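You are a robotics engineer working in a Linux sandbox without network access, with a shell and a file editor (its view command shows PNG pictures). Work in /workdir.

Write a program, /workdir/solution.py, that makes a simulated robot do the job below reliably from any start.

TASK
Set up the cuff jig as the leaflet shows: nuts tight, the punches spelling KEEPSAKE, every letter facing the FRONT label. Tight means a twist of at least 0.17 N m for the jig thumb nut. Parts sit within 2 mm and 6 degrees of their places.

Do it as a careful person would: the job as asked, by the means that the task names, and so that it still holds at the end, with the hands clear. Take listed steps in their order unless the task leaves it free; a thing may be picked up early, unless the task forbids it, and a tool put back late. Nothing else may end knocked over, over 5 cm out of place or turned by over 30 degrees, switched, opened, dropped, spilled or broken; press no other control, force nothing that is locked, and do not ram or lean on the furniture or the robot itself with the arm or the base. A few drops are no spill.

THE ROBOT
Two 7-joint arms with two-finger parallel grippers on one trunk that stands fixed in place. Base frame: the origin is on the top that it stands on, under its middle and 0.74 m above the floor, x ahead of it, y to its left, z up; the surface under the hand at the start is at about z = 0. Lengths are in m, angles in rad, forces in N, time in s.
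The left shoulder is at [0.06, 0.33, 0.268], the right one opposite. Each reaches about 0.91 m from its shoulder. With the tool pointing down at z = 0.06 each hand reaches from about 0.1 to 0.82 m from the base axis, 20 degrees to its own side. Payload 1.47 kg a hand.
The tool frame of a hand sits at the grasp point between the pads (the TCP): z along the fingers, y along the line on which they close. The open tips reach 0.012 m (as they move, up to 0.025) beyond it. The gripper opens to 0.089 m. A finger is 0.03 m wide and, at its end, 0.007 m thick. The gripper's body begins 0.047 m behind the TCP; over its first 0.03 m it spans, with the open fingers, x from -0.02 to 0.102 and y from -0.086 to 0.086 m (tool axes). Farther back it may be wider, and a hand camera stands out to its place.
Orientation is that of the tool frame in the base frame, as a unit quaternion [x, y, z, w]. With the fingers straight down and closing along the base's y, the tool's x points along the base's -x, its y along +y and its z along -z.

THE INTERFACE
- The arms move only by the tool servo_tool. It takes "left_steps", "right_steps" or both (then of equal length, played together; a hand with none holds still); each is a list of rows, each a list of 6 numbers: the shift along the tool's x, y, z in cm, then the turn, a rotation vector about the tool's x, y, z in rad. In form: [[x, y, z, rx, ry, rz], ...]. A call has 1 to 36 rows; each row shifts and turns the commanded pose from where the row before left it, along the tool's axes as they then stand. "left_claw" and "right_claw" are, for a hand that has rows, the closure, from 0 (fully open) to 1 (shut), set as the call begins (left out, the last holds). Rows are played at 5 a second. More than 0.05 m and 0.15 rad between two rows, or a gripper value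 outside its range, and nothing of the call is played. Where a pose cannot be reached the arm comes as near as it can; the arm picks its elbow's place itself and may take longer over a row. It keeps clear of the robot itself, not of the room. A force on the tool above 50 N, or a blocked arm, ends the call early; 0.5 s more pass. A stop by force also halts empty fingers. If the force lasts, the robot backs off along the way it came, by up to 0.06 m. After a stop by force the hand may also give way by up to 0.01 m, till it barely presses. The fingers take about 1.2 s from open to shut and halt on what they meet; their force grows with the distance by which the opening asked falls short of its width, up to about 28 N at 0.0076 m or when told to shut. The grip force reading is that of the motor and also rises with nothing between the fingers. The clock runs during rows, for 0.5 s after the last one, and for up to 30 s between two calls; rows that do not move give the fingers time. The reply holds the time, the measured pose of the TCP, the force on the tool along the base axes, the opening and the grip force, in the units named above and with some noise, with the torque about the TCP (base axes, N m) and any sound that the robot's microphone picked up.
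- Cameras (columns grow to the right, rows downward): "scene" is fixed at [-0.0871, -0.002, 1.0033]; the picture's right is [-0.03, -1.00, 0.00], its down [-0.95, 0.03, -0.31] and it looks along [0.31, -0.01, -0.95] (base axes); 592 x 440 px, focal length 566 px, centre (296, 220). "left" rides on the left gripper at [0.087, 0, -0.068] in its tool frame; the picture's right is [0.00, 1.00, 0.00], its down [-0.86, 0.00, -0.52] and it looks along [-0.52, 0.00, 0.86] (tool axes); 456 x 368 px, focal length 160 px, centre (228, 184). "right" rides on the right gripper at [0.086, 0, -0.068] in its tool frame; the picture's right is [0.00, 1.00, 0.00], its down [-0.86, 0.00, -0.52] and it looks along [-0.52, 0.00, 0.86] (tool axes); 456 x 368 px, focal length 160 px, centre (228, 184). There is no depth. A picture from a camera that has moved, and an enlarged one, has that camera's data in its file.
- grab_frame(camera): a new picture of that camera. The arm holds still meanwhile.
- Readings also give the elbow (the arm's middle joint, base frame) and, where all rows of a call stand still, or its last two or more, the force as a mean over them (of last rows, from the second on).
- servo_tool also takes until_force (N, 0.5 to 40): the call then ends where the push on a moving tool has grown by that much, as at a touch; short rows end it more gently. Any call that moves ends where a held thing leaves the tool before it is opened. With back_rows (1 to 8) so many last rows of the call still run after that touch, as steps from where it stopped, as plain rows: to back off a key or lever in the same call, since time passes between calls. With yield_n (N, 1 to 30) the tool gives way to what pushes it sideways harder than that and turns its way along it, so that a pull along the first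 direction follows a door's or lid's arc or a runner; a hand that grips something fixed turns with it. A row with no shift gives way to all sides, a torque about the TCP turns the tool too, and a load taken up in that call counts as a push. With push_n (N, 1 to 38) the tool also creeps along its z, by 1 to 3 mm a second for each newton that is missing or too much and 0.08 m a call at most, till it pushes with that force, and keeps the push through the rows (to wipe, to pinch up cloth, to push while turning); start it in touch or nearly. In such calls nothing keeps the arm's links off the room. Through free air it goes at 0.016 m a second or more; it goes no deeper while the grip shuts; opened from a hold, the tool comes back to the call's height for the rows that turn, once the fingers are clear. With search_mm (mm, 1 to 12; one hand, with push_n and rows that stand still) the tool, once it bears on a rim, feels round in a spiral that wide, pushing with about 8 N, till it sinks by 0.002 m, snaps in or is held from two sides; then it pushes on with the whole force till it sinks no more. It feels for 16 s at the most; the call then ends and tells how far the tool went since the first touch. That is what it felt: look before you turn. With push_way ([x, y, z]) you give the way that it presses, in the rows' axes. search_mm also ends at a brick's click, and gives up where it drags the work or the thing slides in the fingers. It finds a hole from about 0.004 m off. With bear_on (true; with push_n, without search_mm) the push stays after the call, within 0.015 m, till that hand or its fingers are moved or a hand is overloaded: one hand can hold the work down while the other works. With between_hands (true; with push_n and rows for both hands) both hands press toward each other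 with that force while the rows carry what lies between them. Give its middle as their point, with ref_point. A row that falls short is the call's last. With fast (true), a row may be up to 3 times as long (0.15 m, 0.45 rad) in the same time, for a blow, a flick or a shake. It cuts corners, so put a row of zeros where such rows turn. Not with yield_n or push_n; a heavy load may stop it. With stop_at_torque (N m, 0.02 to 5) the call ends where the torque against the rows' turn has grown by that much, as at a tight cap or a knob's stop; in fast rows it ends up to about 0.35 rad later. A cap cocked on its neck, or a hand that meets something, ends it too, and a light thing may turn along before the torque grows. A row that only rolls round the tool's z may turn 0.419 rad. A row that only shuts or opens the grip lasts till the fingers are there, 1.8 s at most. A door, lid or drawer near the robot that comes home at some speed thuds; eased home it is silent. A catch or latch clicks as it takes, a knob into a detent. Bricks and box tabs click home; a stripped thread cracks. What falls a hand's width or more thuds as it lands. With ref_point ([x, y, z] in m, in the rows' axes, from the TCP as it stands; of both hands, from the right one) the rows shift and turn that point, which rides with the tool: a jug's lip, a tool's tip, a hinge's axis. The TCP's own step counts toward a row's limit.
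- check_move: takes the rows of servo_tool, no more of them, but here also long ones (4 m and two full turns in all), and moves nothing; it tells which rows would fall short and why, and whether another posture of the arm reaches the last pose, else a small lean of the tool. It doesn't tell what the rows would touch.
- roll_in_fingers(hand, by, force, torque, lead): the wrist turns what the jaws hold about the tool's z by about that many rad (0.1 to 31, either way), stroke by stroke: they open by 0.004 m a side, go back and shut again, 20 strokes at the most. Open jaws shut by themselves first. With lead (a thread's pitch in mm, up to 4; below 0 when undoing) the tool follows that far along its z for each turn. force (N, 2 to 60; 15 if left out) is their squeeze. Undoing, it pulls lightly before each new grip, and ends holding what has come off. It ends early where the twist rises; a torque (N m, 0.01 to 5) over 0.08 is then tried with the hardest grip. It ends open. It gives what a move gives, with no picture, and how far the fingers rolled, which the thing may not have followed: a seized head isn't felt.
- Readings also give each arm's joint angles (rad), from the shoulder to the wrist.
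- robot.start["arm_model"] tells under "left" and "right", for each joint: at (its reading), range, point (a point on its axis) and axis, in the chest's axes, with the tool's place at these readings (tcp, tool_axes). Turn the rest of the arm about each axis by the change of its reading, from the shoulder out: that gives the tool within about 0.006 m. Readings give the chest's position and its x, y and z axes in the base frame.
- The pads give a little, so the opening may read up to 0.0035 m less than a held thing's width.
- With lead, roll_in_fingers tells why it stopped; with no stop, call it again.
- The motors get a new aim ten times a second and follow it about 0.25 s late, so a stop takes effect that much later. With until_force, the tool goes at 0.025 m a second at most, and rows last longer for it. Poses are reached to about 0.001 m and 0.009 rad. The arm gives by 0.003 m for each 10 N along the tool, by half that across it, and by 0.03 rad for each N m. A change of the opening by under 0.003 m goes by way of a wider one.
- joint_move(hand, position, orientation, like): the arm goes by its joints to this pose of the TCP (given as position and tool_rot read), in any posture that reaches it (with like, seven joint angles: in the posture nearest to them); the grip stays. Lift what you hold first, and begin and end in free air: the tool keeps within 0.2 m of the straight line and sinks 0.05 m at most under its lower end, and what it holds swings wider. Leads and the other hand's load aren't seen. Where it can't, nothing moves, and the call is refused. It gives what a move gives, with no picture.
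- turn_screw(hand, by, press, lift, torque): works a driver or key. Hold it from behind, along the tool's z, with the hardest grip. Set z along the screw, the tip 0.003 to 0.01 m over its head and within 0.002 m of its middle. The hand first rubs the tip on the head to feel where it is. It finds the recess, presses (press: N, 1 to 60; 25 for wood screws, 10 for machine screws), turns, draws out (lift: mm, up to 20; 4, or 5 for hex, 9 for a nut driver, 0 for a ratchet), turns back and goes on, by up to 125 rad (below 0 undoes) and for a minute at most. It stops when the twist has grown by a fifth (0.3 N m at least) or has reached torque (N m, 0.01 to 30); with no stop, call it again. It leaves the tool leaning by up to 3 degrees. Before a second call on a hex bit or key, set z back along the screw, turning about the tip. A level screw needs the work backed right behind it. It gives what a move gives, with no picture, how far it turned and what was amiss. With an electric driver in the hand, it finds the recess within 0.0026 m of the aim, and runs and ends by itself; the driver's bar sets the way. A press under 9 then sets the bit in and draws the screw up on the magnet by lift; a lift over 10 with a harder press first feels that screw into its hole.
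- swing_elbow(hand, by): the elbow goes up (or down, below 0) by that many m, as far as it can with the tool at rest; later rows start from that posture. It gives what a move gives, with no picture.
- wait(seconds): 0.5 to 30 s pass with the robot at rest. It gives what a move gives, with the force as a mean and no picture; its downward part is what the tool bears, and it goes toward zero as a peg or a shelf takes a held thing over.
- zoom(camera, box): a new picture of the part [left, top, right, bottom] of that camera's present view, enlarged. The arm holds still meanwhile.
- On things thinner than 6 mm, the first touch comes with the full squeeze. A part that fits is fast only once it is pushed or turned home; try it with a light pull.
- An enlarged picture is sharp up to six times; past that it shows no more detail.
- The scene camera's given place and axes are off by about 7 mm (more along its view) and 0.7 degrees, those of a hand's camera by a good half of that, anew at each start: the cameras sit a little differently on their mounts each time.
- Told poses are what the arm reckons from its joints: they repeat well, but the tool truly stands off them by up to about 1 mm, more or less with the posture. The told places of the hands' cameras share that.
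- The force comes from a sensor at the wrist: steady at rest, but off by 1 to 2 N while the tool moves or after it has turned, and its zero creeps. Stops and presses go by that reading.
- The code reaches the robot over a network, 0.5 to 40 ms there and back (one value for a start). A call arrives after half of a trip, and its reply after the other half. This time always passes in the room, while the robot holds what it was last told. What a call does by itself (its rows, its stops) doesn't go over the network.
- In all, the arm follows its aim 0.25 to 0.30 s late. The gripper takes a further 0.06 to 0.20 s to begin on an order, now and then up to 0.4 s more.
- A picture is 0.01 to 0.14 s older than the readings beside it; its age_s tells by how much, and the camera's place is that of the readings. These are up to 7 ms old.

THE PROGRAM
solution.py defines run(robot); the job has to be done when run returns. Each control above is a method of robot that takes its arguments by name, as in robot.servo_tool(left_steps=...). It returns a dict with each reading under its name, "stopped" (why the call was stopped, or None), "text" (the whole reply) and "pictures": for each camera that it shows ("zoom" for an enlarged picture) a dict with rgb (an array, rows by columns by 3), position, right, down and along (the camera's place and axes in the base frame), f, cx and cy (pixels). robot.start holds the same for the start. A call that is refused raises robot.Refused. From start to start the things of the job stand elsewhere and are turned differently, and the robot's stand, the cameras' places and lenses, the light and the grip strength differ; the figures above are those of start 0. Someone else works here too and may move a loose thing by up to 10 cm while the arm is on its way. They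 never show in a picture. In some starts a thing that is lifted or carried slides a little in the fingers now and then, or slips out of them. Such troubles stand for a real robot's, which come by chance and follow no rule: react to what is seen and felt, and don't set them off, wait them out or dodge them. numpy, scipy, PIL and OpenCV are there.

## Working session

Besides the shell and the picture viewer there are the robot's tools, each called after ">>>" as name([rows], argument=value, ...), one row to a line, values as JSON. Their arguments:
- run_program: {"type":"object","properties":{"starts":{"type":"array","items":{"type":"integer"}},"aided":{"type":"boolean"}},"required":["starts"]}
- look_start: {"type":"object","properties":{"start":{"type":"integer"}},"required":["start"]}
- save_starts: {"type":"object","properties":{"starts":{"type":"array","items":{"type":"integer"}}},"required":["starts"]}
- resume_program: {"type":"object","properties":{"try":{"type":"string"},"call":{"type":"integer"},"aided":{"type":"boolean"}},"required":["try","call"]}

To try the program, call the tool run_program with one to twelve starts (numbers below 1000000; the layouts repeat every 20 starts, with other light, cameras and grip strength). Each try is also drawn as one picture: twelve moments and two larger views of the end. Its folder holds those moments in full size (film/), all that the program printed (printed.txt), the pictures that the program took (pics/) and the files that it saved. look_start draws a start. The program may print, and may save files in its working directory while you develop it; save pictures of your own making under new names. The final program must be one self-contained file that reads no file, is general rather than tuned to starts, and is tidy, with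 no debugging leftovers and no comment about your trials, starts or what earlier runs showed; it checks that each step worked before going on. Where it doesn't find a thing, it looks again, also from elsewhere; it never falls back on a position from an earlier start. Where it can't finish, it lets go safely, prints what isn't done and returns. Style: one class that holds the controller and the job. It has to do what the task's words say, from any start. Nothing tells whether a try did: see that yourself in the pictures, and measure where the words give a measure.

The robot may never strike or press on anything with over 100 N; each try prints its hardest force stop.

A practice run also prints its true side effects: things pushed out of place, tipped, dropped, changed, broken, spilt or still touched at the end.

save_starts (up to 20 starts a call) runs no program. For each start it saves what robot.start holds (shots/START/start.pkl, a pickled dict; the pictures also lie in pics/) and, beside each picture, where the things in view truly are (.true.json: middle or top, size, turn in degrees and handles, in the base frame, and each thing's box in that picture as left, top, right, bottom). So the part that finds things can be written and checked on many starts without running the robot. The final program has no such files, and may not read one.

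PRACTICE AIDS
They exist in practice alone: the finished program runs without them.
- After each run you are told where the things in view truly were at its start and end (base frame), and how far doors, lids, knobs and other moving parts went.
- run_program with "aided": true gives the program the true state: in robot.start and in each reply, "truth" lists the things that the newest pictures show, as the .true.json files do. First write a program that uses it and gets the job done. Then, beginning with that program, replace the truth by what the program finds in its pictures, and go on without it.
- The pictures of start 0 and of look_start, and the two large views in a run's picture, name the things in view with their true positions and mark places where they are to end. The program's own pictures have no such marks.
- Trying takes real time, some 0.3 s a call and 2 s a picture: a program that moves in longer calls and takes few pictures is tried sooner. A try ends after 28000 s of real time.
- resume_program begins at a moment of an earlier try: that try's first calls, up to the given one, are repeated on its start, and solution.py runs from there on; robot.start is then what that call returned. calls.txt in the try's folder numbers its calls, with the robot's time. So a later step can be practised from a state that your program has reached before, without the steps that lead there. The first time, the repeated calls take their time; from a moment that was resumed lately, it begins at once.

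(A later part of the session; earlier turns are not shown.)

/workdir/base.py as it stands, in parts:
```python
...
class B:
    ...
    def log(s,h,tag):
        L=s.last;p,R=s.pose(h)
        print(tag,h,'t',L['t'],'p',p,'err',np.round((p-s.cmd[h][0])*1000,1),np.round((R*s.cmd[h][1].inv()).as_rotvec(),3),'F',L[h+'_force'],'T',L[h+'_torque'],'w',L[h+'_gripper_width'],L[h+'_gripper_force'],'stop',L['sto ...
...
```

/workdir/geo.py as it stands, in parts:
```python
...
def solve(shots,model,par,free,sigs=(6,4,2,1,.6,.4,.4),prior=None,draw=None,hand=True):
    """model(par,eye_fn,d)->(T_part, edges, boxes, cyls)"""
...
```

```bash
mkdir -p /workdir/src; cd /workdir; cat > src/a_geo.py <<'E'
"""Set up the cuff jig: blank, guide bar, two tight thumb nuts, punches that spell KEEPSAKE.

Lengths are in mm, turns in degrees, poses are 4x4 matrices in the base frame.  Things are
found by matching the edges of their shapes in pictures of the working hand's camera.
"""
from itertools import combinations, product
from types import SimpleNamespace as Record

import cv2
import numpy as np
from numpy.linalg import inv, norm
from scipy.optimize import least_squares
from scipy.spatial.transform import Rotation

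WORD = "KEEPSAKE"
UP = np.array([0.0, 0.0, 1.0])
SIDES = (-1, 1)


# ---------------------------------------------------------------- poses

def frame(shift=(0, 0, 0), turn=(0, 0, 0)):
    """Pose, or stack of poses, from a shift and a rotation vector."""
    shift, turn = np.broadcast_arrays(np.asarray(shift, float), np.radians(turn))
    pose = np.tile(np.eye(4), shift.shape[:-1] + (1, 1))
    axes = Rotation.from_rotvec(turn.reshape(-1, 3).copy()).as_matrix()
    pose[..., :3, :3] = axes.reshape(shift.shape + (3,))
    pose[..., :3, 3] = shift
    return pose


def yawed(degrees):
    return frame(turn=np.multiply.outer(degrees, UP))


def raised(pose, height):
    return frame(UP * height) @ pose


def placed(pose, points):
    """Points (n x 3) given in a pose's frame, for one pose or a stack."""
    return np.asarray(points, float) @ pose[..., :3, :3].swapaxes(-1, -2) + pose[..., None, :3, 3]


def turn_of(pose):
    return Rotation.from_matrix(pose[..., :3, :3]).as_rotvec(degrees=True)


def apart(a, b):
    """Distance and angle between two poses."""
    return norm(a[..., :3, 3] - b[..., :3, 3], axis=-1), norm(turn_of(inv(a) @ b), axis=-1)


def unit(vectors):
    return vectors / (norm(vectors, axis=-1, keepdims=True) + 1e-12)


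def along(start, end):
    """Frame at start with its x towards end and its y level."""
    pose = frame(start)
    x = unit(np.subtract(end, start))
    y = unit(np.cross(UP + [0, 1e-6, 0], x))
    pose[..., :3, :3] = np.stack([x, y, np.cross(x, y)], -1)
    return pose


def downward(position, yaw, pitch=0):
    """Tool pose with the fingers down; a positive pitch turns the camera more downward."""
    return frame(position, UP * yaw) @ frame(turn=[0, 180 + pitch, 0])


# ---------------------------------------------------------------- shapes

def line(a, b, step=3.0):
    """Samples (point, direction) of a straight edge."""
    a, b = np.array(a, float), np.array(b, float)
    count = int(np.clip(norm(b - a) / step, 3, 24))
    share = (np.arange(count)[:, None] + 1) / (count + 1)
    return np.c_[a + share * (b - a), np.tile(unit(b - a), (count, 1))]


def loop(corners, step=3.0):
    return np.vstack([line(a, b, step) for a, b in zip(corners, np.roll(corners, 1, 0))])


def square(x, half_x, half_y, z):
    return np.array([[x + i * half_x, j * half_y, z] for i, j in ((-1, -1), (1, -1), (1, 1), (-1, 1))])


def circle(x, radius, z):
    angle = np.linspace(0, 2 * np.pi, int(8 + 2 * radius), endpoint=False)
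    cos, sin, zero = np.cos(angle), np.sin(angle), 0 * angle
    return np.c_[x + radius * cos, radius * sin, z + zero, -sin, cos, zero]


def corners_of(box):
    return np.array(list(product(*box)))


def edges_of(box):
    return [(a, b) for a, b in combinations(corners_of(box), 2) if np.sum(a != b) == 1]


def skin(box, step=3.0):
    """Points all over the faces of a box."""
    axes = [np.linspace(low, high, int((high - low) / step) + 2) for low, high in box]
    grid = np.stack(np.meshgrid(*axes), -1).reshape(-1, 3)
    return grid[(grid[..., None] == np.array(box)).any((1, 2))]


def as_boxes(rows):
    return np.sort(np.array(rows, float).reshape(-1, 3, 2))


def make_shape(colour, boxes=(), rounds=(), marks=(), step=3.0):
    """A solid of boxes (x0, x1, y0, y1, z0, z1) and upright cylinders (x, radius, z0, z1)."""
    boxes = as_boxes(boxes)
    edges = [line(a, b, step) for box in boxes for a, b in edges_of(box)]
    edges += [circle(x, radius, z) for x, radius, *ends in rounds for z in ends]
    points = [skin(box) for box in boxes]
    points += [circle(x, radius, z)[:, :3] for x, radius, *ends in rounds for z in np.linspace(*ends, 8)]
    return Record(colour=colour, boxes=boxes, rounds=rounds, edges=np.vstack(edges + list(marks)),
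                  points=np.vstack(points + [mark[:, :3] for mark in marks]))


# The jig's x runs along the word, its y away from the FRONT label, its z up from its foot.
STUDS = (-92, 92)
SLOTS = 14 * (np.arange(len(WORD)) - 3.5)
RACK_HOLES = list(product((-51, -17, 17, 51), (-30, 30)))
JIG = make_shape(
    "steel",
    [(-107.6, 107.6, -29.5, 29.5, 0, 17.5), (-76, 76, -6.7, 6.7, 17.4, 27)]
    + [(76 * s, 81 * s, -12.5, 12.5, 17.4, 31) for s in SIDES]
    + [(64 * s, 76 * s, 8.75 * t, 12.5 * t, 17.4, 31) for s in SIDES for t in SIDES],
    [(x, 10, 17.5, 33.5) for x in STUDS] + [(x, 3, 33.5, 66) for x in STUDS],
    [circle(x, 2, 67) for x in STUDS])
RACK = make_shape("wood", [(-74.5, 74.5, -43.5, 43.5, 0, 21.5)])
BLANK = make_shape("copper", [(-75, 75, -8, 8, -1, 1)])
BAR = make_shape(
    "blue", [(-106, 106, -13, 13, -10, 10)],
    marks=[circle(x, 3.7, 10 * s) for x in STUDS for s in SIDES]
    + [loop(square(x, 5.35, 5.35, -10)) for x in SLOTS]
    + [loop(square(x, 7, 6.55, 10)) for x in SLOTS])
NUT = make_shape("brass", rounds=[(0, 12, -2, 7), (0, 7, -7, -2)],
                 marks=[circle(0, 3, 7 * s) for s in SIDES])
PUNCH = make_shape(
    "dark", [(-5, 5, -5, 5, -27, 35)], step=2.0,
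    marks=[loop(square(0, 3.3, 3.3, -35))]
    + [line(a, b) for a, b in zip(square(0, 3.3, 3.3, -35), square(0, 5, 5, -27))])


def fingertip(opening):
    """How far the finger tips reach beyond the TCP."""
    return np.sqrt(55 ** 2 - (opening / 2 - 8.935) ** 2) - 30.04


def hand_boxes(opening):
    """The hand in its tool frame: finger plates, their backs, links, body and, last, the camera."""
    half, tip = opening / 2, fingertip(opening)
    return as_boxes(
        [(-16, 16, s * half, s * (half + 7), tip - 60, tip) for s in SIDES]
        + [(-11, 11, s * half, s * (half + 15), tip - 60, tip - 11) for s in SIDES]
        + [(-16, 16, s * half, s * max(half + 42, 64), -60, tip - 45) for s in SIDES]
        + [(-40, 42, -72, 72, -140, -46), (-48, 48, -48, 48, -260, -140), (30, 120, -25, 25, -160, -52)])


def finger_shape(opening):
    """Edges of the finger plates that the hand's own camera sees."""
    tip, edges = fingertip(opening), []
    for s in SIDES:
        inner, outer = s * (opening / 2 + 1.5), s * (opening / 2 + 6.85)
        edges += [line([15, inner, tip], [15, outer, tip], 0.7),
                  line([15, outer, tip], [15, outer, tip - 16], 1.5),
                  line([-14, s * opening / 2, tip - 1], [14, s * opening / 2, tip - 1], 2),
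                  line([-14, s * opening / 2, tip - 1], [-14, s * opening / 2, tip - 30], 2)]
    return make_shape("dark", marks=edges)


# The camera's nominal place in the tool frame; its axes are right, down and along the view.
MOUNT = frame([86.6, 0, -67.4], [0, -31.165, 0]) @ yawed(90)


def blocked(points, eye, boxes, rounds=(), slack=0.2):
    """Which points are hidden from the eye by the solids, each shrunk by the slack."""
    ray = eye - points
    ray = np.where(abs(ray) < 1e-9, 1e-9, ray)
    hidden = np.zeros(len(points), bool)
    for box in boxes:
        a, b = (box[:, 0] + slack - points) / ray, (box[:, 1] - slack - points) / ray
        hidden |= np.minimum(a, b).max(1).clip(0) < np.maximum(a, b).min(1).clip(max=1)
    for x, radius, low, high in rounds:
        offset, length = points[:, :2] - [x, 0], (ray[:, :2] ** 2).sum(1)
        middle = -(offset * ray[:, :2]).sum(1) / length
        spread = np.sqrt((middle ** 2 - ((offset ** 2).sum(1) - (radius - slack) ** 2) / length).clip(0))
        a, b = (low + slack - points[:, 2]) / ray[:, 2], (high - slack - points[:, 2]) / ray[:, 2]
        enter = np.maximum(middle - spread, np.minimum(a, b)).clip(0)
        hidden |= enter < np.minimum(middle + spread, np.maximum(a, b))
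    return hidden


def distance_to(boxes, points):
    """Distance of points (... x 3) from the nearest box; negative inside."""
    result = np.full(points.shape[:-1], np.inf)
    for box in boxes:
        beyond = abs(points - box.mean(1)) - np.ptp(box, axis=1) / 2
        result = np.minimum(result, beyond.max(-1))
    return result


E
cat > src/b_vis.py <<'E'
# ---------------------------------------------------------------- pictures

DIRECTIONS = 12


def make_shot(picture, tool, mount, opening, grey):
    """A picture with its camera's pose, the log of its balanced colours and the hand's outline."""
    rgb = cv2.GaussianBlur(np.float32(picture["rgb"] / grey), (0, 0), 0.8)
    shot = Record(rgb=rgb, log=np.log(rgb + 12), tool=tool, camera=tool @ mount, opening=opening,
                  f=picture["f"], centre=np.array([picture["cx"], picture["cy"]]) - 0.5, maps={})
    clear = np.zeros(rgb.shape[:2], np.uint8)
    clear[3:-3, 3:-3] = 1
    for box in hand_boxes(opening)[:7]:
        outline = project(shot, placed(tool, corners_of(box + [[-1, 1], [0, 0], [0, 1]])))
        cv2.fillConvexPoly(clear, cv2.convexHull(np.int32(outline.clip(-9999, 9999))), 0)
    shot.clear = clear
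    return shot


def project(shot, points):
    seen = (points - shot.camera[:3, 3]) @ shot.camera[:3, :3]
    return shot.f * seen[..., :2] / seen[..., 2:].clip(5) + shot.centre


def rays(shot, pixels):
    flat = (pixels - shot.centre) / shot.f
    return unit(np.concatenate([flat, np.ones_like(flat[..., :1])], -1) @ shot.camera[:3, :3].T)


def on_level(shot, pixels, height):
    eye, ray = shot.camera[:3, 3], rays(shot, pixels)
    return eye + ray * (height - eye[2]) / ray[..., 2:].clip(max=-0.05)


def cell(shot, pixels):
    """Row and column indices; what lies outside the picture gets its border."""
    rows, columns = shot.clear.shape
    index = np.rint(pixels).clip(0, [columns - 1, rows - 1]).astype(int)
    return index[..., 1], index[..., 0]


def sample(image, pixels):
    return cv2.remap(image, np.float32(pixels), None, cv2.INTER_LINEAR, borderMode=cv2.BORDER_REPLICATE)


def ramp(value, low, high):
    return ((value - low) / (high - low)).clip(0, 1)


def colour_map(shot, colour):
    """How well each pixel suits a material, from 0 to 1."""
    if colour not in shot.maps:
        red, green, blue = np.moveaxis(shot.log, -1, 0)
        warm, yellow = red - green, green - blue
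        if colour == "dark":
            size = int(26 * shot.f / shot.camera[2, 3]) | 1
            disc = cv2.getStructuringElement(cv2.MORPH_RECT, (size, size))
            fit = ramp(cv2.morphologyEx(red.copy(), cv2.MORPH_BLACKHAT, disc), 0.1, 0.4) * ramp(warm, -0.3, -0.2)
        else:
            fit = {"steel": ramp(abs(red - blue), 0.45, 0.3),
                   "wood": ramp(yellow, 0.15, 0.3) * ramp(warm, 0.45, 0.35),
                   "blue": ramp(warm, -0.15, -0.35),
                   "brass": ramp(yellow - warm, 0.3, 0.5) * ramp(warm, -0.2, -0.1),
                   "copper": np.maximum(ramp(warm - yellow / 2, 0.04, 0.14) * ramp(yellow, -0.05, 0.05),
                                        0.7 * ramp(shot.rgb[..., 0], 190, 220))}[colour]
        shot.maps[colour] = fit * shot.clear
    return shot.maps[colour]


def edge_map(shot):
    """For each direction, how near each pixel is to an edge that runs that way."""
    if "edges" not in shot.maps:
        smooth = cv2.GaussianBlur(shot.log, (0, 0), 0.7) * 1000
        dx, dy = (cv2.Sobel(smooth, -1, i, 1 - i, scale=1 / 8) for i in (1, 0))
        size = np.hypot(dx, dy)
        floor = max(16, 2.5 * np.median(size.max(2)))
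        edge = cv2.Canny(np.int16(dx), np.int16(dy), floor, 2 * floor, L2gradient=True) > 0
        angle = np.arctan2((2 * dx * dy).sum(2), (dx * dx - dy * dy).sum(2)) / 2 + np.pi / 2
        layers = []
        for way in np.arange(DIRECTIONS) * np.pi / DIRECTIONS:
            match = edge & (abs(np.sin(angle - way)) < 0.28)
            layers.append(cv2.distanceTransform(np.uint8(~match), cv2.DIST_L2, 3))
        shot.maps["edges"] = 1 / (1 + (np.array(layers) / 2) ** 2)
    return shot.maps["edges"]


def outline_of(shape):
    """Few edge samples of a shape's main body, each with the normals of its two faces."""
    rows = []
    for a, b in edges_of(shape.boxes[0]) if len(shape.boxes) else []:
        normals = [axis * np.sign(a - shape.boxes[0].mean(1)) for axis in np.eye(3)[a == b]]
        if norm(b - a) > 5:
            rows += [np.r_[row, *normals] for row in line(a, b, np.sqrt(norm(b - a)) * 1.3)]
    for x, radius, low, high in shape.rounds if shape is NUT else []:
        for z, side in ((low, -1), (high, 1)):
            rows += [np.r_[row, UP * side, row[4], -row[3], 0] for row in circle(x, radius, z)[::2]]
    return np.array(rows)


def tint(shape, poses, shots):
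    """Mean colour fit along the middle of a shape, for a stack of poses."""
    low, high = shape.points.min(0), shape.points.max(0)
    middle = shape.boxes[0].mean(1) if len(shape.boxes) else np.zeros(3)
    length = (high - low) * np.eye(3)[np.argmax(high - low)]
    core = placed(poses, middle + np.linspace(-0.4, 0.4, 7)[:, None] * length)
    fit, count = 0, 1
    for shot in shots:
        where = cell(shot, project(shot, core))
        fit = fit + colour_map(shot, shape.colour)[where].sum(-1)
        count = count + shot.clear[where].sum(-1)
    return fit / count


def rate(shape, poses, shots):
    """Rough agreement of a stack of poses with the pictures, from 0 to 1."""
    rows = outline_of(shape)
    fit, count = 0, 0
    for shot in shots:
        seen = inv(shot.camera) @ poses
        points = placed(seen, rows[:, :3])
        way, first, second = (rows[:, i:i + 3] @ seen[:, :3, :3].swapaxes(1, 2) for i in (3, 6, 9))
        first, second = (first * points).sum(-1) < 0, (second * points).sum(-1) < 0
        weight = (first ^ second) + 0.4 * (first & second)
        flat = points[..., :2] / points[..., 2:].clip(5)
        way = way[..., :2] - flat * way[..., 2:]
        layer = np.rint(np.arctan2(way[..., 1], way[..., 0]) / np.pi * DIRECTIONS).astype(int) % DIRECTIONS
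        where = cell(shot, flat * shot.f + shot.centre)
        fit = fit + (weight * np.where(shot.clear[where], edge_map(shot)[(layer, *where)], 0.35)).sum(1)
        count = count + weight.sum(1)
    return fit / count * (0.5 + 0.5 * tint(shape, poses, shots))


def segments(shot, colour):
    """End pixels of the straight edges that border on a material."""
    found = [np.zeros((0, 2, 2))]
    for channel in (0, 2):
        image = np.uint8(ramp(shot.log[..., channel], 2.8, 5.6) * 255)
        lines = cv2.createLineSegmentDetector(quant=1.0).detect(image)[0]
        if lines is not None:
            found.append(lines.reshape(-1, 2, 2))
    ends = np.concatenate(found)
    near = cv2.dilate(colour_map(shot, colour), np.ones((7, 7)))
    ends = ends[near[cell(shot, ends.mean(1))] > 0.4]
    return ends[np.argsort(-norm(ends[:, 1] - ends[:, 0], axis=1))[:120]]


def edge_guesses(shape, shots, floor):
    """Poses that put a long edge of a boxy shape on a straight edge in the pictures."""
    size = np.ptp(shape.boxes[0], axis=1)
    found = [(shot, segments(shot, shape.colour)) for shot in shots]
    lines = [on_level(shot, ends, floor + size.min()) for shot, ends in found]
    for (one, ends), (other, others) in combinations(found, 2):
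        eye, ray, sight = one.camera[:3, 3], rays(one, ends), rays(other, others)
        normal = unit(np.cross(sight[:, 0], sight[:, 1]))
        depth = (normal @ (other.camera[:3, 3] - eye))[:, None, None] / (np.einsum("jk,iek->jie", normal, ray) + 1e-9)
        points = eye + depth[..., None] * ray
        miss = norm(project(other, points.mean(2)) - others.mean(1)[:, None], axis=-1)
        lines.append(points[miss < 0.4 * norm(others[:, 1] - others[:, 0], axis=1)[:, None]])
    lines = np.concatenate(lines)
    share = norm(lines[:, 1] - lines[:, 0], axis=1) / size.max()
    sound = (share > 0.3) & (share < 1.2) & (abs(lines[..., 2] - floor - 55) < 70).all(1)
    lines = lines[sound][np.argsort(abs(share[sound] - 1))[:250]]
    lines = np.concatenate([lines, lines[:, ::-1]])
    if not len(lines):
        return np.zeros((0, 4, 4))
    rails = [edge for edge in edges_of(shape.boxes[0]) if norm(edge[1] - edge[0]) > size.max() - 1]
    rails = np.array([rails[0], rails[0][::-1]] if shape is PUNCH else rails)
    rolls = frame(turn=np.outer([0] if shape in (JIG, RACK) else np.arange(0, 360, 15), [1, 0, 0]))
    mates = (rolls[:, None] @ inv(along(rails[:, 0], rails[:, 1]))).reshape(-1, 4, 4)
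    return (along(lines[:, 0], lines[:, 1])[:, None] @ mates).reshape(-1, 4, 4)


def blob_guesses(shape, shots, floor):
    """Poses of a small round shape, at any lean and height, behind each patch of its colour."""
    leans = [lean * np.array([np.cos(a), np.sin(a), 0]) for lean in (45, 90, 135) for a in np.arange(12) * np.pi / 6]
    turns, places = frame(turn=leans + [[0, 0, 0], [180, 0, 0]]), [np.zeros((0, 3))]
    for shot in shots:
        patches = np.uint8(colour_map(shot, shape.colour) > 0.5)
        _, _, stats, middles = cv2.connectedComponentsWithStats(patches)
        area = stats[1:, cv2.CC_STAT_AREA] * (shot.camera[2, 3] / shot.f) ** 2
        for height in range(0, 80, 7) if len(shots) > 1 else [9]:
            places.append(on_level(shot, middles[1:][(area > 80) & (area < 1800)], floor + height))
    return (frame(np.vstack(places))[:, None] @ turns).reshape(-1, 4, 4)


def distinct(poses, scores, count, distance, angle):
    """Indices of the best poses that differ from each other."""
    order, kept = np.argsort(-scores), []
    while len(order) and len(kept) < count:
        kept.append(order[0])
        shift, turn = apart(poses[order[0]], poses[order])
        order = order[(shift > distance) | (turn > angle)]
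    return kept


def nudged(poses, steps, axes):
    """Poses shifted, and turned about their own origins, by steps given in the axes."""
    moved = frame(turn=steps[..., 3:] @ axes.T) @ poses
    moved[..., :3, 3] = poses[..., :3, 3] + steps[..., :3] @ axes.T
    return moved


def climb(shape, poses, shots, spread, axes=np.eye(3), tries=40, rounds=5):
    """Improve each pose by ever smaller random steps; returns poses and their scores."""
    random, rows = np.random.default_rng(0), np.arange(len(poses))
    for scale in 0.65 ** np.arange(rounds):
        steps = random.normal(size=(len(poses), tries, 6)) * spread * scale
        steps *= random.random(steps.shape) < 0.6
        steps[:, 0] = 0
        tried = nudged(poses[:, None], steps, axes)
        scores = rate(shape, tried.reshape(-1, 4, 4), shots).reshape(-1, tries)
        poses = tried[rows, scores.argmax(1)]
    return poses, scores.max(1)


def measure(shot, shape, pose, reach, scene=()):
    """Look across each visible edge of a shape, about reach mm far, for the edge in the picture."""
    eye = shot.camera[:3, 3]
    rows, own_eye = [shape.edges], placed(inv(pose), [eye])[0]
    for x, radius, low, high in shape.rounds:
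        towards = own_eye[:2] - [x, 0]
        for side in SIDES:
            angle = np.arctan2(towards[1], towards[0]) + side * np.arccos(min(radius / norm(towards), 1))
            foot = [x + radius * np.cos(angle), radius * np.sin(angle)]
            rows.append(line(foot + [low], foot + [high]))
    rows = np.vstack(rows)
    points, way = placed(pose, rows[:, :3]), rows[:, 3:] @ pose[:3, :3].T
    visible = shot.clear[cell(shot, project(shot, points))] > 0
    for solid, where in [(shape, pose), *scene]:
        local = placed(inv(where), np.vstack([points[visible], eye]))
        visible[visible] = ~blocked(local[:-1], local[-1], solid.boxes, solid.rounds)
    visible &= norm(np.cross(unit(points - eye), way), axis=1) > 0.25
    points, way = points[visible], way[visible]
    if not len(points):
        return Record(points=points, normals=points, offsets=np.zeros(0), found=np.zeros(0, bool))
    pixels = project(shot, points)
    run = unit(project(shot, points + 0.1 * way) - pixels)
    across = run[:, ::-1] * [-1, 1]
    size = (points - eye) @ shot.camera[:3, 2] / shot.f
    width = max(reach / np.median(size), 1.5)
    steps = np.arange(-int(2.5 * width) - 2, int(2.5 * width) + 3)
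    comb = pixels[:, None] + across[:, None] * steps[:, None]
    profile = np.mean([sample(shot.rgb, comb + k * run[:, None]) for k in range(-2, 3)], 0)
    slope, steps = norm(profile[:, 2:] - profile[:, :-2], axis=2), steps[2:-2]
    left, here, right = slope[:, :-2], slope[:, 1:-1], slope[:, 2:]
    peak = (here >= left) & (here > right) & (here > 4 + 0.04 * profile[:, 2:-2].mean(2))
    best = np.arange(len(points)), (peak * np.sqrt(here) * np.exp(-0.5 * (steps / width) ** 2)).argmax(1)
    fine = 0.5 * (left - right)[best] / (left - 2 * here + right)[best].clip(max=-1e-6)
    normals = np.c_[across, -(across * (pixels - shot.centre)).sum(1) / shot.f] @ shot.camera[:3, :3].T
    return Record(points=points, normals=normals, offsets=(steps[best[1]] + fine.clip(-1, 1)) * size, found=peak[best])


def leverage(edges, origin, axes):
    """How a small shift and turn about the origin moves each measured edge."""
    return np.c_[edges.normals @ axes, np.radians(np.cross(edges.points - origin, edges.normals)) @ axes]


def robust_step(slopes, offsets, reach, leeway, so_far):
    """Least squares that discounts stray edges and keeps the total step near its leeway."""
    step, stiffness = np.zeros(len(so_far)), (max(reach, 0.6) / np.asarray(leeway, float)) ** 2
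    for scale in np.geomspace(1, 0.35, 8) * reach:
        weight = 1 / (1 + ((offsets - slopes @ step) / scale) ** 2)
        step = np.linalg.solve(slopes.T @ (slopes * weight[:, None]) + np.diag(stiffness),
                               slopes.T @ (weight * offsets) - stiffness * so_far)
    return step


def fit(members, pose, shots, leeway=(9, 9, 9, 9, 9, 9), axes=np.eye(3), scene=(), reach=2.0):
    """Fit a rigid group of (shape, pose in the group); returns its pose and the share of edges met."""
    total = np.zeros(6)
    for reach in np.geomspace(reach, 0.4, 6):
        group = [(shape, pose @ place) for shape, place in members]
        edges = [measure(shot, *member, reach, [*group, *scene]) for shot in shots for member in group]
        found = np.concatenate([e.found for e in edges])
        slopes = np.vstack([leverage(e, pose[:3, 3], axes) for e in edges])[found]
        offsets = np.concatenate([e.offsets for e in edges])[found]
        step = robust_step(slopes, offsets, reach, leeway, total)
        pose, total = nudged(pose, step, axes), total + step
    return pose, np.sum(abs(offsets - slopes @ step) < 0.5) / max(len(found), 25)


def detect(shape, shots, floor, allowed=None, count=12):
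    """The likeliest rough poses of a shape anywhere in the pictures, best first, with scores."""
    poses = (blob_guesses if shape is NUT else edge_guesses)(shape, shots, floor)
    tints = tint(shape, poses, shots)
    poses = poses[np.argsort(-tints)[:min(12000, np.sum(tints > 0.25))]]
    poses = poses[allowed(poses)] if allowed and len(poses) else poses
    if not len(poses):
        return poses, np.zeros(0)
    scores = np.concatenate([rate(shape, poses[i:i + 2000], shots) for i in range(0, len(poses), 2000)])
    turn = np.degrees(3 / np.ptp(shape.points, axis=0).max())
    spread = np.array([2, 2, 2, turn, turn, turn]) * ([1, 1, 0.5, 0, 0, 1] if len(shots) == 1 else 1)
    poses, scores = climb(shape, poses[distinct(poses, scores, 40, 3, 20)], shots, spread)
    best = distinct(poses, scores, count, 3, 20)
    return poses[best], scores[best]


def fit_mount(shots, guesses, scene=()):
    """The camera's true place on the hand and the jig's pose, from views of the jig and the fingers."""
    corners = corners_of(JIG.boxes[0])
    wanted = [project(shot, placed(guess, corners)) for shot, guess in zip(shots, guesses)]

    def adopt(x):
        mount = nudged(MOUNT, x[:6], np.eye(3))
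        for shot in shots:
            shot.camera = shot.tool @ mount
        return mount, nudged(guesses[0], x[6:], np.eye(3))

    def misses(x):
        points = placed(adopt(x)[1], corners)
        return np.r_[np.ravel([project(shot, points) for shot in shots]) - np.ravel(wanted), x / leeway]

    leeway = np.array([4, 4, 4, 0.7, 0.7, 0.7, 20, 20, 20, 0.15, 0.15, 5])
    total = least_squares(misses, np.zeros(12)).x
    for reach in np.geomspace(2, 0.4, 10):
        (mount, jig), slopes, offsets = adopt(total), [], []
        for shot in shots:
            on_jig = measure(shot, JIG, jig, reach, [(shape, jig @ place) for shape, place in scene])
            whole = Record(**{**vars(shot), "clear": np.pad(np.ones_like(shot.clear)[3:-3, 3:-3], 3)})
            on_hand = measure(whole, finger_shape(shot.opening), shot.tool, 1.5 * reach)
            for edges, moves in ((on_jig, 1), (on_hand, 0)):
                slopes.append(np.c_[-leverage(edges, shot.camera[:3, 3], shot.tool[:3, :3]),
                                    moves * leverage(edges, jig[:3, 3], np.eye(3))][edges.found])
                offsets.append(edges.offsets[edges.found])
        total += robust_step(np.vstack(slopes), np.concatenate(offsets), reach, leeway, total)
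    return adopt(total)


E
cat > dv.py <<'E'
import pickle,glob,time,sys,os
exec(open('/workdir/src/a_geo.py').read()+open('/workdir/src/b_vis.py').read())
np.set_printoptions(precision=2,suppress=True,linewidth=170)
def told(d):
    T=np.eye(4);T[:3,:3]=Rotation.from_matrix(np.c_[d['right'],d['down'],d['along']]).as_matrix();T[:3,3]=np.array(d['position'])*1000
    return T@inv(MOUNT)
def load(f,mount=MOUNT,grey=1):
    d=pickle.load(open(f,'rb'));s=make_shot(d,told(d),mount,d['state']['right_gripper_width']*1000,grey);s.truth=d.get('truth');s.name=f;return s
def six(T): return np.r_[T[:3,3],turn_of(T)]
def draw(shot,items,scene=(),whole=False,dots=True):
    im=np.uint8(shot.rgb.clip(0,255)).copy()
    if whole: shot=Record(**{**vars(shot),'clear':np.pad(np.ones_like(shot.clear)[3:-3,3:-3],3)})
    for sh,T in items:
        e=measure(shot,sh,T,.4,[*items,*scene])
        for u,o,f in zip(project(shot,e.points),e.offsets,e.found): cv2.circle(im,(int(u[0]*16),int(u[1]*16)),10,((0,255,0) if abs(o)<.3 else (255,255,0)) if f and abs(o)<.5 else (255,0,0),-1,cv2.LINE_AA,4)
    return im
def sheet(out,ims,cols=4):
    ims=[np.uint8(np.dstack([i]*3)*255) if i.ndim==2 else i for i in ims]
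    while len(ims)%cols:ims.append(ims[0]*0)
    cv2.imwrite(out,np.vstack([np.hstack(ims[i:i+cols]) for i in range(0,len(ims),cols)])[...,::-1])
E
cat > t_cal.py <<'E'
from dv import *
ims=[];cal={}
for st in(3,5,10,12,17,28):
    R=f'runs/006_start{st}/';t=time.time()
    s=load(R+'over.pkl');P,S=detect(JIG,[s],8);print(st,six(P[0]),S[:5],[x['centre'] for x in s.truth if x['name']=='cuff jig'],round(time.time()-t,1))
    shots=[load(R+f'cal{a}.pkl') for a in(0,90,180,270)];G=[]
    for s in shots:
        p,sc=climb(JIG,np.array([P[0]]*12),[s],np.array([6,6,4,0,0,1.5]),tries=60);g,q=fit([(JIG,np.eye(4))],p[sc.argmax()],[s],(9,9,9,.7,.7,3));G.append(g);print('   ',six(g),sc.max().round(2),round(q,2))
    M,J=fit_mount(shots,G);print('  mount',M[:3,3]-MOUNT[:3,3],turn_of(M@inv(MOUNT)),'jig',six(J),fit([(JIG,np.eye(4))],J,shots)[1],round(time.time()-t,1))
    cal[st]=M,J
    if st in(5,12,28):
        for s in shots: ims.append(np.maximum(draw(s,[(JIG,J)]),draw(s,[(finger_shape(s.opening),s.tool)],whole=True)))
sheet('v/a.png',ims);pickle.dump(cal,open('cal.pkl','wb'))
E
python3 t_cal.py
```

```text
3 [ 198.91 -117.58    9.39    0.     -0.    -90.  ] [0.89 0.89 0.82 0.8  0.59] [[0.2, -0.12, 0.042]] 0.4
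    [ 198.81 -118.21   10.46    0.19    0.05  -89.97] 0.68 0.64
    [ 201.44 -118.61    9.88    0.04   -0.26  -89.8 ] 0.8 0.76
    [ 201.72 -120.88   10.86   -0.36   -0.1   -89.7 ] 0.68 0.62
    [ 199.1  -120.83   10.71   -0.09    0.48  -89.81] 0.78 0.71
  mount [-1.61  0.05  3.16] [0.3  0.05 0.13] jig [ 200.24 -119.57    7.34    0.1     0.11  -89.94] 0.6770833333333334 1.8
5 [202.37 -72.68   6.31   0.    -0.   -89.99] [0.9  0.85 0.68 0.68 0.62] [[0.2, -0.07, 0.042]] 0.3
    [203.34 -71.64   3.38   0.36  -0.26 -89.84] 0.63 0.67
    [198.03 -74.58   2.6   -0.37  -0.28 -90.08] 0.79 0.76
    [196.07 -68.73   3.34  -0.37   0.4  -89.92] 0.67 0.7
    [200.79 -65.98   2.89   0.64   0.45 -90.01] 0.76 0.78
  mount [ 2.37  0.67 -4.58] [-0.15  0.37 -0.09] jig [199.63 -70.17   7.22   0.27  -0.16 -89.93] 0.6954052658750646 1.7
10 [ 203.44 -124.21    9.38    0.     -0.    -89.34] [0.9  0.9  0.75 0.74 0.52] [[0.2, -0.12, 0.042]] 0.3
    [ 203.33 -123.85    7.69    0.07   -0.31  -89.81] 0.73 0.66
    [ 196.41 -124.56    6.53   -0.4    -0.15  -89.74] 0.79 0.72
    [ 197.58 -116.03    7.63    0.05   -0.2   -89.62] 0.74 0.66
    [ 204.27 -115.74    6.32    0.43    0.27  -89.69] 0.78 0.62
  mount [ 2.06  3.68 -0.04] [-0.13  0.28  0.14] jig [ 200.41 -120.01    7.16    0.09   -0.18  -89.9 ] 0.6805063291139241 1.7
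12 [299.16 -23.43  25.18   0.    -0.   -89.81] [0.92 0.9  0.83 0.79 0.54] [[0.3, -0.02, 0.042]] 0.3
    [297.06 -21.75  14.79   0.06   0.05 -89.97] 0.68 0.6
    [297.38 -17.11  14.52  -0.41  -0.21 -90.02] 0.76 0.71
    [302.39 -17.13  15.21  -0.11  -0.23 -89.83] 0.6 0.6
    [301.64 -21.84  14.51   0.01   0.31 -89.99] 0.78 0.68
  mount [-2.75  1.78  7.7 ] [-0.05  0.05 -0.14] jig [299.57 -19.46   7.17  -0.03   0.02 -89.89] 0.6409448818897637 1.7
17 [ 201.97 -120.17    9.91    0.     -0.    -89.9 ] [0.91 0.9  0.75 0.74 0.61] [[0.2, -0.12, 0.042]] 0.3
    [ 200.65 -120.77   10.63    0.18   -0.15  -90.19] 0.69 0.63
    [ 199.48 -121.18   10.05   -0.34   -0.41  -90.04] 0.76 0.75
    [ 199.5  -119.81   10.35   -0.29   -0.36  -90.04] 0.75 0.66
    [ 200.52 -118.48    9.19   -0.01    0.33  -90.12] 0.78 0.7
  mount [0.25 0.87 2.83] [ 0.2   0.11 -0.18] jig [ 200.16 -120.32    7.45    0.03   -0.18  -89.92] 0.685980341438179 1.7
28 [ 255.99 -121.69    8.61    0.      0.     89.92] [0.94 0.94 0.82 0.81 0.51] [[0.25, -0.12, 0.042]] 0.3
    [ 256.18 -120.72    7.26   -0.4     0.09   90.07] 0.64 0.61
    [ 249.21 -126.67    7.41   -0.21    0.27   90.16] 0.78 0.75
    [ 243.1  -119.65    7.02   -0.12    0.2    90.3 ] 0.65 0.59
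    [ 249.73 -113.96    7.07   -0.02   -0.01   90.22] 0.78 0.69
  mount [ 5.88  0.55 -0.61] [-0.12  0.18  0.31] jig [ 249.62 -120.26    7.42   -0.26    0.06   89.84] 0.6451448906964922 1.6
```

View /workdir/v/a.png

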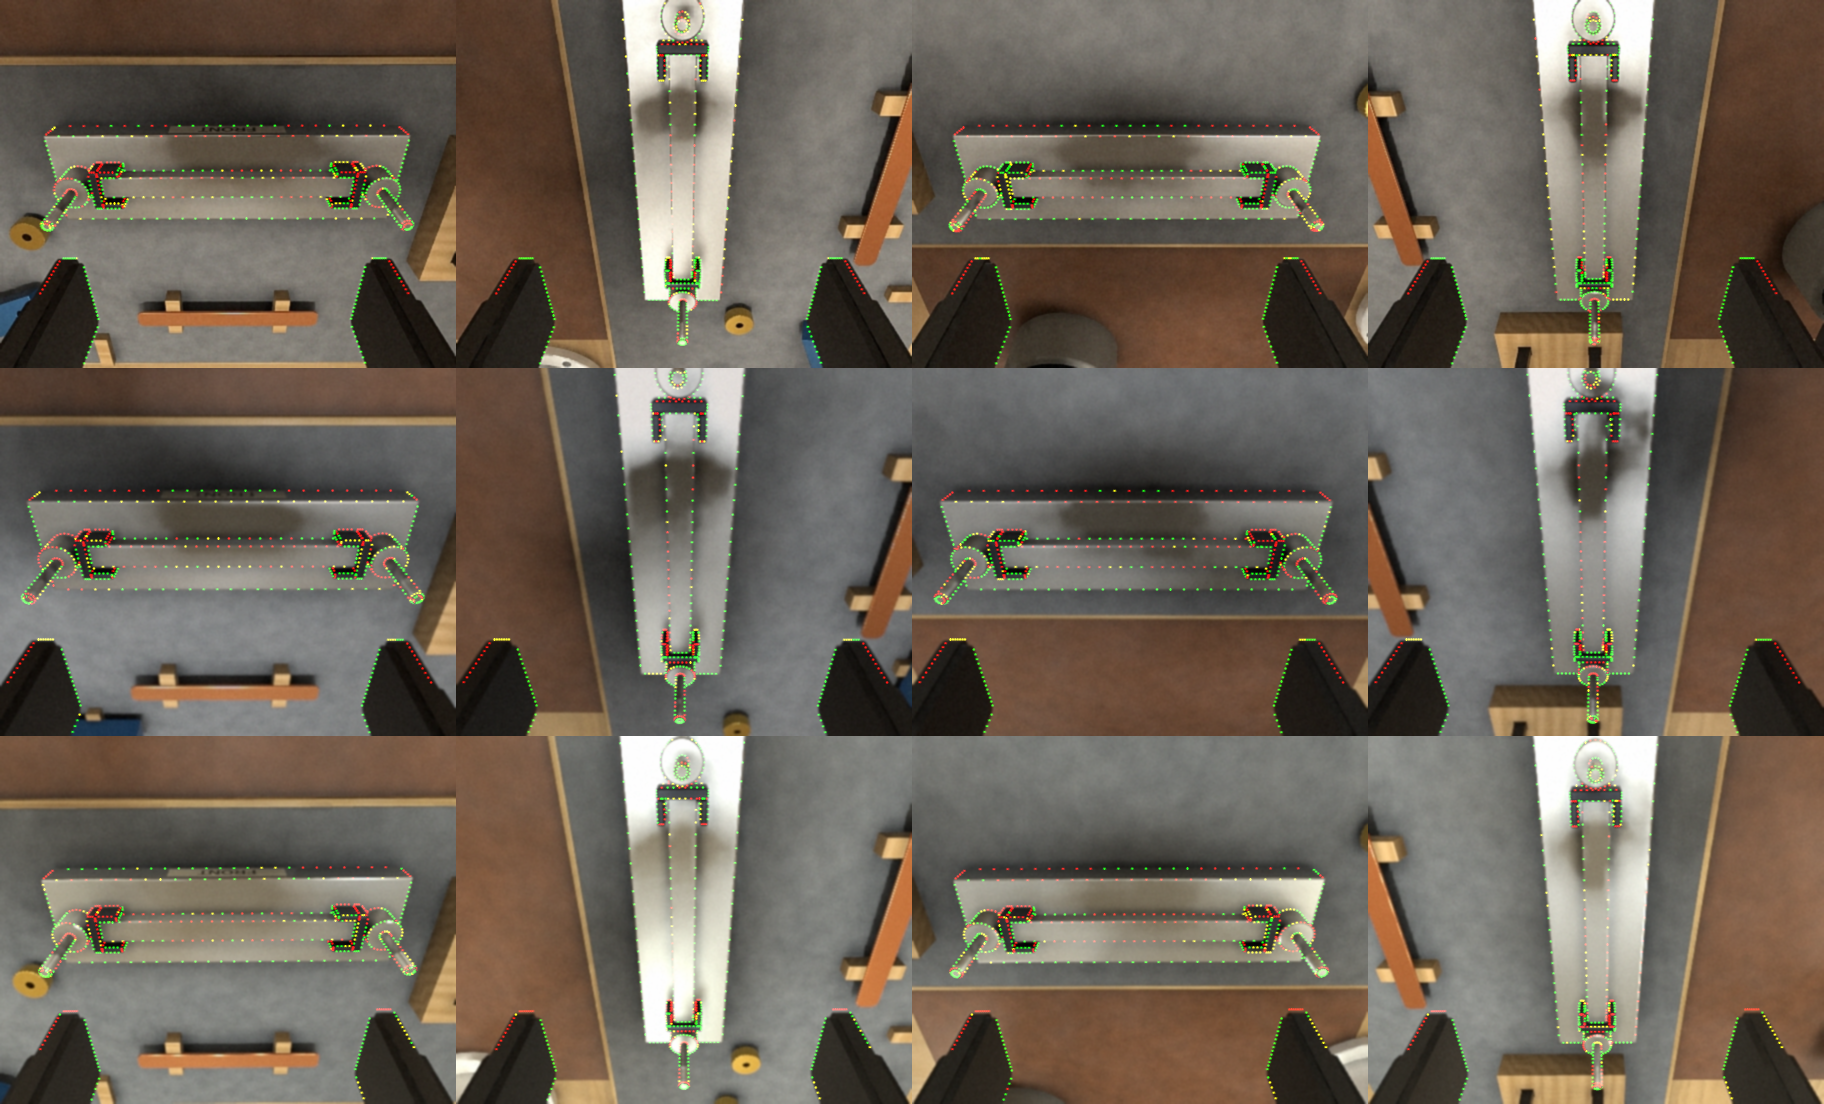

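```bash
cd /workdir; cat > t_fing.py <<'E'
from dv import *
import dv
cal=pickle.load(open('cal.pkl','rb'))
def fs(opening,p,which=None):
    tip,edges=fingertip(opening),[];h=opening/2
    for s in SIDES:
        edges+=[line([15,s*(h+1.5),tip+p[0]],[15,s*(h+6.85),tip+p[0]],.7),
                line([15,s*(h+p[1]),tip],[15,s*(h+p[2]),tip-16],1.5),
                line([-14,s*(h+p[3]),tip-1],[14,s*(h+p[4]),tip-1],2),
                line([-14,s*(h+p[5]),tip-1],[-14,s*(h+p[6]),tip-30],2)]
    return make_shape('dark',marks=edges if which is None else [edges[which]])
def whole(s): return Record(**{**vars(s),'clear':np.pad(np.ones_like(s.clear)[3:-3,3:-3],3)})
p=np.array([0,6.85,8,0,0,0,0.])
S={st:[load(f'runs/006_start{st}/cal{a}.pkl') for a in(0,90,180,270)] for st in cal}
X={st:np.r_[cal[st][0][:3,3]-MOUNT[:3,3],turn_of(cal[st][0]@inv(MOUNT)),np.zeros(6)] for st in cal}
for it,reach in enumerate([1,1,.7,.5,.4,.4,.4]):
    A=[];b=[]
    for k,st in enumerate(cal):
        x=X[st];M=nudged(MOUNT,x[:6],np.eye(3));J=nudged(cal[st][1],x[6:],np.eye(3))
        for s in S[st]:
            s.camera=s.tool@M
            e=measure(s,JIG,J,reach);a=np.zeros((len(e.offsets),79));a[:,k*12:k*12+12]=np.c_[-leverage(e,s.camera[:3,3],s.tool[:3,:3]),leverage(e,J[:3,3],np.eye(3))];A.append(a[e.found]);b.append(e.offsets[e.found])
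            for w in range(8):
                e=measure(whole(s),fs(s.opening,p,w),s.tool,reach);a=np.zeros((len(e.offsets),79));a[:,k*12:k*12+6]=-leverage(e,s.camera[:3,3],s.tool[:3,:3])
                n=e.normals@s.tool[:3,:3];q=placed(inv(s.tool),e.points);sg=SIDES[w//4];tip=fingertip(s.opening)
                if w%4==0:a[:,72]=n[:,2]
                else:
                    t=[0,(tip-q[:,2])/16,(q[:,0]+14)/28,(tip-1-q[:,2])/29][w%4];j=71+2*(w%4);a[:,j]=sg*n[:,1]*(1-t);a[:,j+1]=sg*n[:,1]*t
                A.append(a[e.found]);b.append(e.offsets[e.found])
                if it==6 and s is S[st][0]: print(round(np.median(e.offsets),2),end=' ')
        a=np.zeros((1,79));a[0,k*12+8]=.5;A.append(a);b.append([(8-J[2,3])*.5])
        if it==6:print(st,s.opening,x[:6],six(J))
    d=robust_step(np.vstack(A),np.concatenate(b),reach,np.ones(79)*30,np.zeros(79))
    for k,st in enumerate(cal):X[st]+=d[k*12:k*12+12]
    p+=d[72:];print(p)
E
python3 t_fing.py
```

```text
[-1.54  7.56  7.67  0.37  0.33 -0.05 -0.31]
[-1.57  7.52  7.72  0.34  0.35  0.01 -0.49]
[-1.59  7.52  7.72  0.34  0.36  0.01 -0.5 ]
[-1.61  7.53  7.71  0.34  0.37  0.01 -0.51]
[-1.62  7.55  7.7   0.35  0.37  0.01 -0.51]
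[-1.62  7.55  7.7   0.35  0.37  0.02 -0.51]
0.0 0.02 0.01 -0.01 -0.04 0.01 0.01 -0.01 3 88.8 [-1.8   0.11  2.41  0.3   0.11  0.17] [ 200.19 -119.57    7.97    0.02    0.21  -89.96]
-0.01 0.06 0.01 -0.01 0.03 -0.03 -0.02 0.0 5 88.9 [ 1.67  0.7  -5.61 -0.15  0.55 -0.09] [199.52 -70.14   7.91   0.04  -0.01 -89.95]
0.01 -0.0 0.0 0.02 -0.01 0.09 0.01 -0.12 10 88.7 [ 1.71  3.92 -0.94 -0.11  0.38  0.24] [ 200.34 -120.03    7.89    0.02   -0.03  -89.97]
0.0 0.0 -0.01 -0.04 -0.05 0.05 0.06 -0.11 12 88.7 [-3.33  1.89  6.76 -0.04  0.22 -0.1 ] [299.54 -19.47   7.77  -0.09   0.06 -89.92]
-0.02 0.03 0.0 -0.04 -0.03 0.02 -0.01 0.06 17 89.0 [-0.03  0.94  2.03  0.21  0.2  -0.15] [ 200.09 -120.32    8.06   -0.08   -0.11  -89.95]
0.0 -0.04 0.0 0.01 -0.02 0.09 0.02 -0.0 28 88.9 [ 6.35  0.41 -1.1  -0.07  0.06  0.16] [ 249.58 -120.29    8.13   -0.2     0.09   90.  ]
[-1.62  7.55  7.7   0.35  0.37  0.02 -0.51]
```

```bash
cd /workdir; python3 - <<'E'
import re
s=open('src/a_geo.py').read()
a=s.index('    tip, edges = fingertip(opening), []');b=s.index('    return make_shape("dark", marks=edges)')
s=s[:a]+'''    ends = [((15, 1.5, -1.6), (15, 7, -1.6), 0.7), ((15, 7.55, -2), (15, 7.7, -16), 1.5),
            ((-14, 0.35, -1), (14, 0.35, -1), 2), ((-14, 0, -1), (-14, -0.5, -30), 2)]
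    corner = np.array([0, opening / 2, fingertip(opening)])
    edges = [line((corner + a) * [1, s, 1], (corner + b) * [1, s, 1], step) for a, b, step in ends for s in SIDES]
'''+s[b:]
open('src/a_geo.py','w').write(s)
E
python3 t_cal.py | grep mount
cat > t_det.py <<'E'
from dv import *
cal=pickle.load(open('cal.pkl','rb'))
def greyof(st):
    M,J=cal[st];s=load(f'runs/006_start{st}/over.pkl',M)
    c=np.median(s.rgb[cell(s,project(s,placed(J,loop(square(0,125,50,0))[:,:3])))],0);return c/c.mean()
def shots(st,n): g=greyof(st);return [load(f,cal[st][0],g) for f in sorted(glob.glob(f'runs/006_start{st}/{n}.pkl'))]
if __name__=='__main__':
  ims=[]
  for sh,key,nm in((BLANK,'blank','copper cuff blank'),(BAR,'bar','blue guide bar'),(NUT,'nut','jig thumb nut')):
    if key not in sys.argv:continue
    for st in(3,10,12,17,28):
        for n in('over','a_'+key+'_?','over2','b_'+key+'_?'):
            S=shots(st,n)
            if not S or (st in(3,17) and n[:2]!='a_' and n!='over'):continue
            t=time.time();P,sc=detect(sh,S,8);t=time.time()-t
            tr=[x for x in S[0].truth if x['name']==nm]
            if not len(P):print(st,n,'none');continue
            T,q=fit([(sh,np.eye(4))],P[0],S) if len(S)>1 else (P[0],0)
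            x=min(tr,key=lambda x:norm(np.array(x['centre'])*1000-T[:3,3]))
            far=[round(float(c),2) for p,c in zip(P,sc) if min(norm(np.array(x['centre'])*1000-p[:3,3]) for x in tr)>25]
            print(key,st,n,'err',T[:3,3]-np.array(x['centre'])*1000,'tilt',x['tilt'],round(np.degrees(np.arccos(T[2,2])),1),sc[:3],far[:1],'q',round(q,2),round(t,1))
            if len(S)>1:ims+=[draw(S[1],[(sh,T)]),colour_map(S[1],sh.colour)]
  sheet('v/a.png',ims[:16])
E
python3 t_det.py blank bar nut; python3 -c "
from t_det import *
print([greyof(s) for s in cal])"
```

```text
  mount [-1.81  0.11  2.44] [0.3  0.11 0.16] jig [ 200.25 -119.57    7.95    0.11    0.12  -89.97] 0.6769150599270454 1.7
  mount [ 1.67  0.7  -5.58] [-0.15  0.55 -0.09] jig [199.63 -70.13   7.91   0.21  -0.16 -89.95] 0.699896694214876 1.7
  mount [ 1.7   3.89 -0.91] [-0.11  0.37  0.22] jig [ 200.42 -120.02    7.87    0.1    -0.16  -89.96] 0.6855696202531646 1.7
  mount [-3.34  1.89  6.77] [-0.04  0.22 -0.1 ] jig [299.56 -19.47   7.76  -0.04   0.03 -89.92] 0.6321597477666842 1.6
  mount [-0.05  0.94  2.06] [ 0.21  0.2  -0.15] jig [ 200.15 -120.32    8.05    0.03   -0.18  -89.95] 0.6833936885669943 1.7
  mount [ 6.33  0.4  -1.08] [-0.07  0.06  0.15] jig [ 249.61 -120.28    8.12   -0.28    0.05   90.  ] 0.6423135464231354 1.6
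blank 3 over err [  64.04 -397.1    -4.26] tilt 0 105.0 [0.74 0.74 0.74] [0.74] q 0 0.4
blank 3 a_blank_? err [ 0.06  0.71 -0.24] tilt 0 178.8 [0.8  0.79 0.68] [] q 0.87 1.5
blank 10 over err [ 0.33 -1.03 -7.62] tilt 0 180.0 [0.69 0.69 0.69] [] q 0 0.6
blank 10 a_blank_? err [0.62 0.42 0.23] tilt 0 176.4 [0.78 0.77 0.77] [] q 0.72 1.9
blank 10 over2 err [-302.95  182.4    -6.96] tilt 0 105.0 [0.84 0.84 0.84] [0.84] q 0 1.1
blank 10 b_blank_? err [ 0.83  0.38 -0.19] tilt 0 2.7 [0.73 0.73 0.69] [0.55] q 0.6 1.9
blank 12 over err [ 2.13  3.22 -8.82] tilt 0 45.0 [0.83 0.83 0.82] [0.76] q 0 0.4
blank 12 a_blank_? err [-0.25  1.    0.36] tilt 0 3.4 [0.8  0.79 0.7 ] [] q 0.78 1.9
blank 12 over2 err [0.07 2.58 1.32] tilt 0 0.0 [0.77 0.77 0.76] [0.73] q 0 0.9
blank 12 b_blank_? err [-0.08  1.18  0.39] tilt 0 179.1 [0.82 0.82 0.72] [] q 0.75 1.3
blank 17 over err [ 1.08 -0.44 -9.39] tilt 0 180.0 [0.73 0.73 0.72] [] q 0 1.0
blank 17 a_blank_? err [-0.02  0.19  0.31] tilt 0 178.2 [0.79 0.79 0.75] [] q 0.81 2.0
blank 28 over err [ 13.17  -0.83 -19.5 ] tilt 0 105.0 [0.8  0.79 0.77] [0.74] q 0 0.5
blank 28 a_blank_? err [-0.38 -0.56  0.19] tilt 0 178.4 [0.76 0.75 0.75] [0.59] q 0.89 1.9
blank 28 over2 err [-257.36  167.23   -7.93] tilt 0 105.0 [0.79 0.79 0.79] [0.79] q 0 1.1
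blank 28 b_blank_? err [-0.54 -1.12  0.69] tilt 0 179.9 [0.78 0.77 0.77] [] q 0.77 1.9
bar 3 over err [-2.62  4.19  6.21] tilt 180 0.0 [0.77 0.76 0.75] [] q 0 0.3
bar 3 a_bar_? err [ 0.72  1.1  -0.01] tilt 180 178.5 [0.75 0.74 0.73] [] q 0.89 1.4
bar 10 over err [-0.87 -0.28 -2.05] tilt 28 165.0 [0.82 0.81 0.81] [] q 0 0.3
bar 10 a_bar_? err [ 0.64 -0.92 -0.27] tilt 28 27.6 [0.72 0.72 0.7 ] [] q 0.62 2.2
bar 10 over2 err [ -4.02 -30.4   -3.44] tilt 28 15.0 [0.54 0.53 0.49] [0.54] q 0 0.3
bar 12 over err [  3.7   -0.31 -11.17] tilt 0 15.0 [0.85 0.84 0.84] [] q 0 0.3
bar 12 a_bar_? err [-0.6   0.62 -0.61] tilt 0 176.4 [0.74 0.74 0.74] [0.63] q 0.59 1.9
bar 12 over2 err [ 3.51 -1.7  -3.4 ] tilt 0 165.0 [0.79 0.78 0.78] [] q 0 0.3
bar 17 over err [ 0.81 -1.76 -1.68] tilt 10 90.0 [0.88 0.87 0.83] [] q 0 0.4
bar 17 a_bar_? err [-0.86  0.8   0.13] tilt 10 11.0 [0.75 0.72 0.71] [] q 0.66 2.1
bar 28 over err [ 3.   -0.27 -4.43] tilt 7 0.0 [0.76 0.75 0.73] [] q 0 0.3
bar 28 a_bar_? err [-0.04 -0.26 -0.74] tilt 7 171.3 [0.77 0.77 0.77] [] q 0.59 2.1
bar 28 over2 err [ -2.44 -13.62   4.85] tilt 8 150.0 [0.59 0.59 0.59] [] q 0 0.3
nut 3 over err [ 0.93 -0.84  1.39] tilt 0 45.0 [0.71 0.7  0.7 ] [] q 0 0.2
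nut 3 a_nut_? err [0.22 0.8  0.29] tilt 0 1.0 [0.45 0.4  0.32] [0.32] q 0.91 0.7
nut 10 over err [ 0.2  -1.4   2.11] tilt 0 135.0 [0.68 0.68 0.67] [] q 0 0.2
nut 10 a_nut_? err [0.33 0.51 4.61] tilt 0 177.9 [0.38 0.36 0.35] [0.29] q 0.47 0.7
nut 10 over2 err [ 1.76 -2.64  3.  ] tilt 0 135.0 [0.68 0.67 0.66] [] q 0 0.2
nut 10 b_nut_? err [0.86 0.02 0.21] tilt 0 1.1 [0.42 0.39 0.32] [0.29] q 0.88 0.7
nut 12 over err [-2.11 -0.58  2.87] tilt 0 45.0 [0.71 0.7  0.69] [] q 0 0.2
nut 12 a_nut_? err [0.07 1.05 5.24] tilt 0 177.8 [0.42 0.33 0.31] [0.29] q 0.47 0.8
nut 12 over2 err [-1.99  0.68  1.37] tilt 180 135.0 [0.68 0.67 0.67] [] q 0 0.2
nut 12 b_nut_? err [-0.63  0.54 -0.09] tilt 180 178.8 [0.63 0.47 0.45] [] q 0.81 0.7
nut 17 over err [ 1.14 -2.75  2.95] tilt 0 135.0 [0.68 0.68 0.68] [] q 0 0.2
nut 17 a_nut_? err [-0.02  0.64  5.09] tilt 0 176.4 [0.39 0.32 0.32] [0.3] q 0.44 0.7
nut 28 over err [ 0.84 -2.91  3.07] tilt 0 45.0 [0.71 0.7  0.7 ] [] q 0 0.2
nut 28 a_nut_? err [-0.07 -0.17  5.46] tilt 0 178.3 [0.46 0.39 0.37] [0.31] q 0.48 0.8
nut 28 over2 err [ 0.35 -0.9  -2.63] tilt 90 135.0 [0.63 0.56 0.52] [] q 0 0.2
nut 28 b_nut_? err [-0.7   1.29  0.16] tilt 90 79.8 [0.43 0.35 0.34] [] q 0.6 0.7
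[array([1.06, 1.01, 0.92], dtype=float32), array([1.04, 1.01, 0.95], dtype=float32), array([1.04, 1.  , 0.96], dtype=float32), array([0.99, 1.  , 1.01], dtype=float32), array([1.09, 1.  , 0.91], dtype=float32), array([1.  , 1.02, 0.98], dtype=float32)]
```

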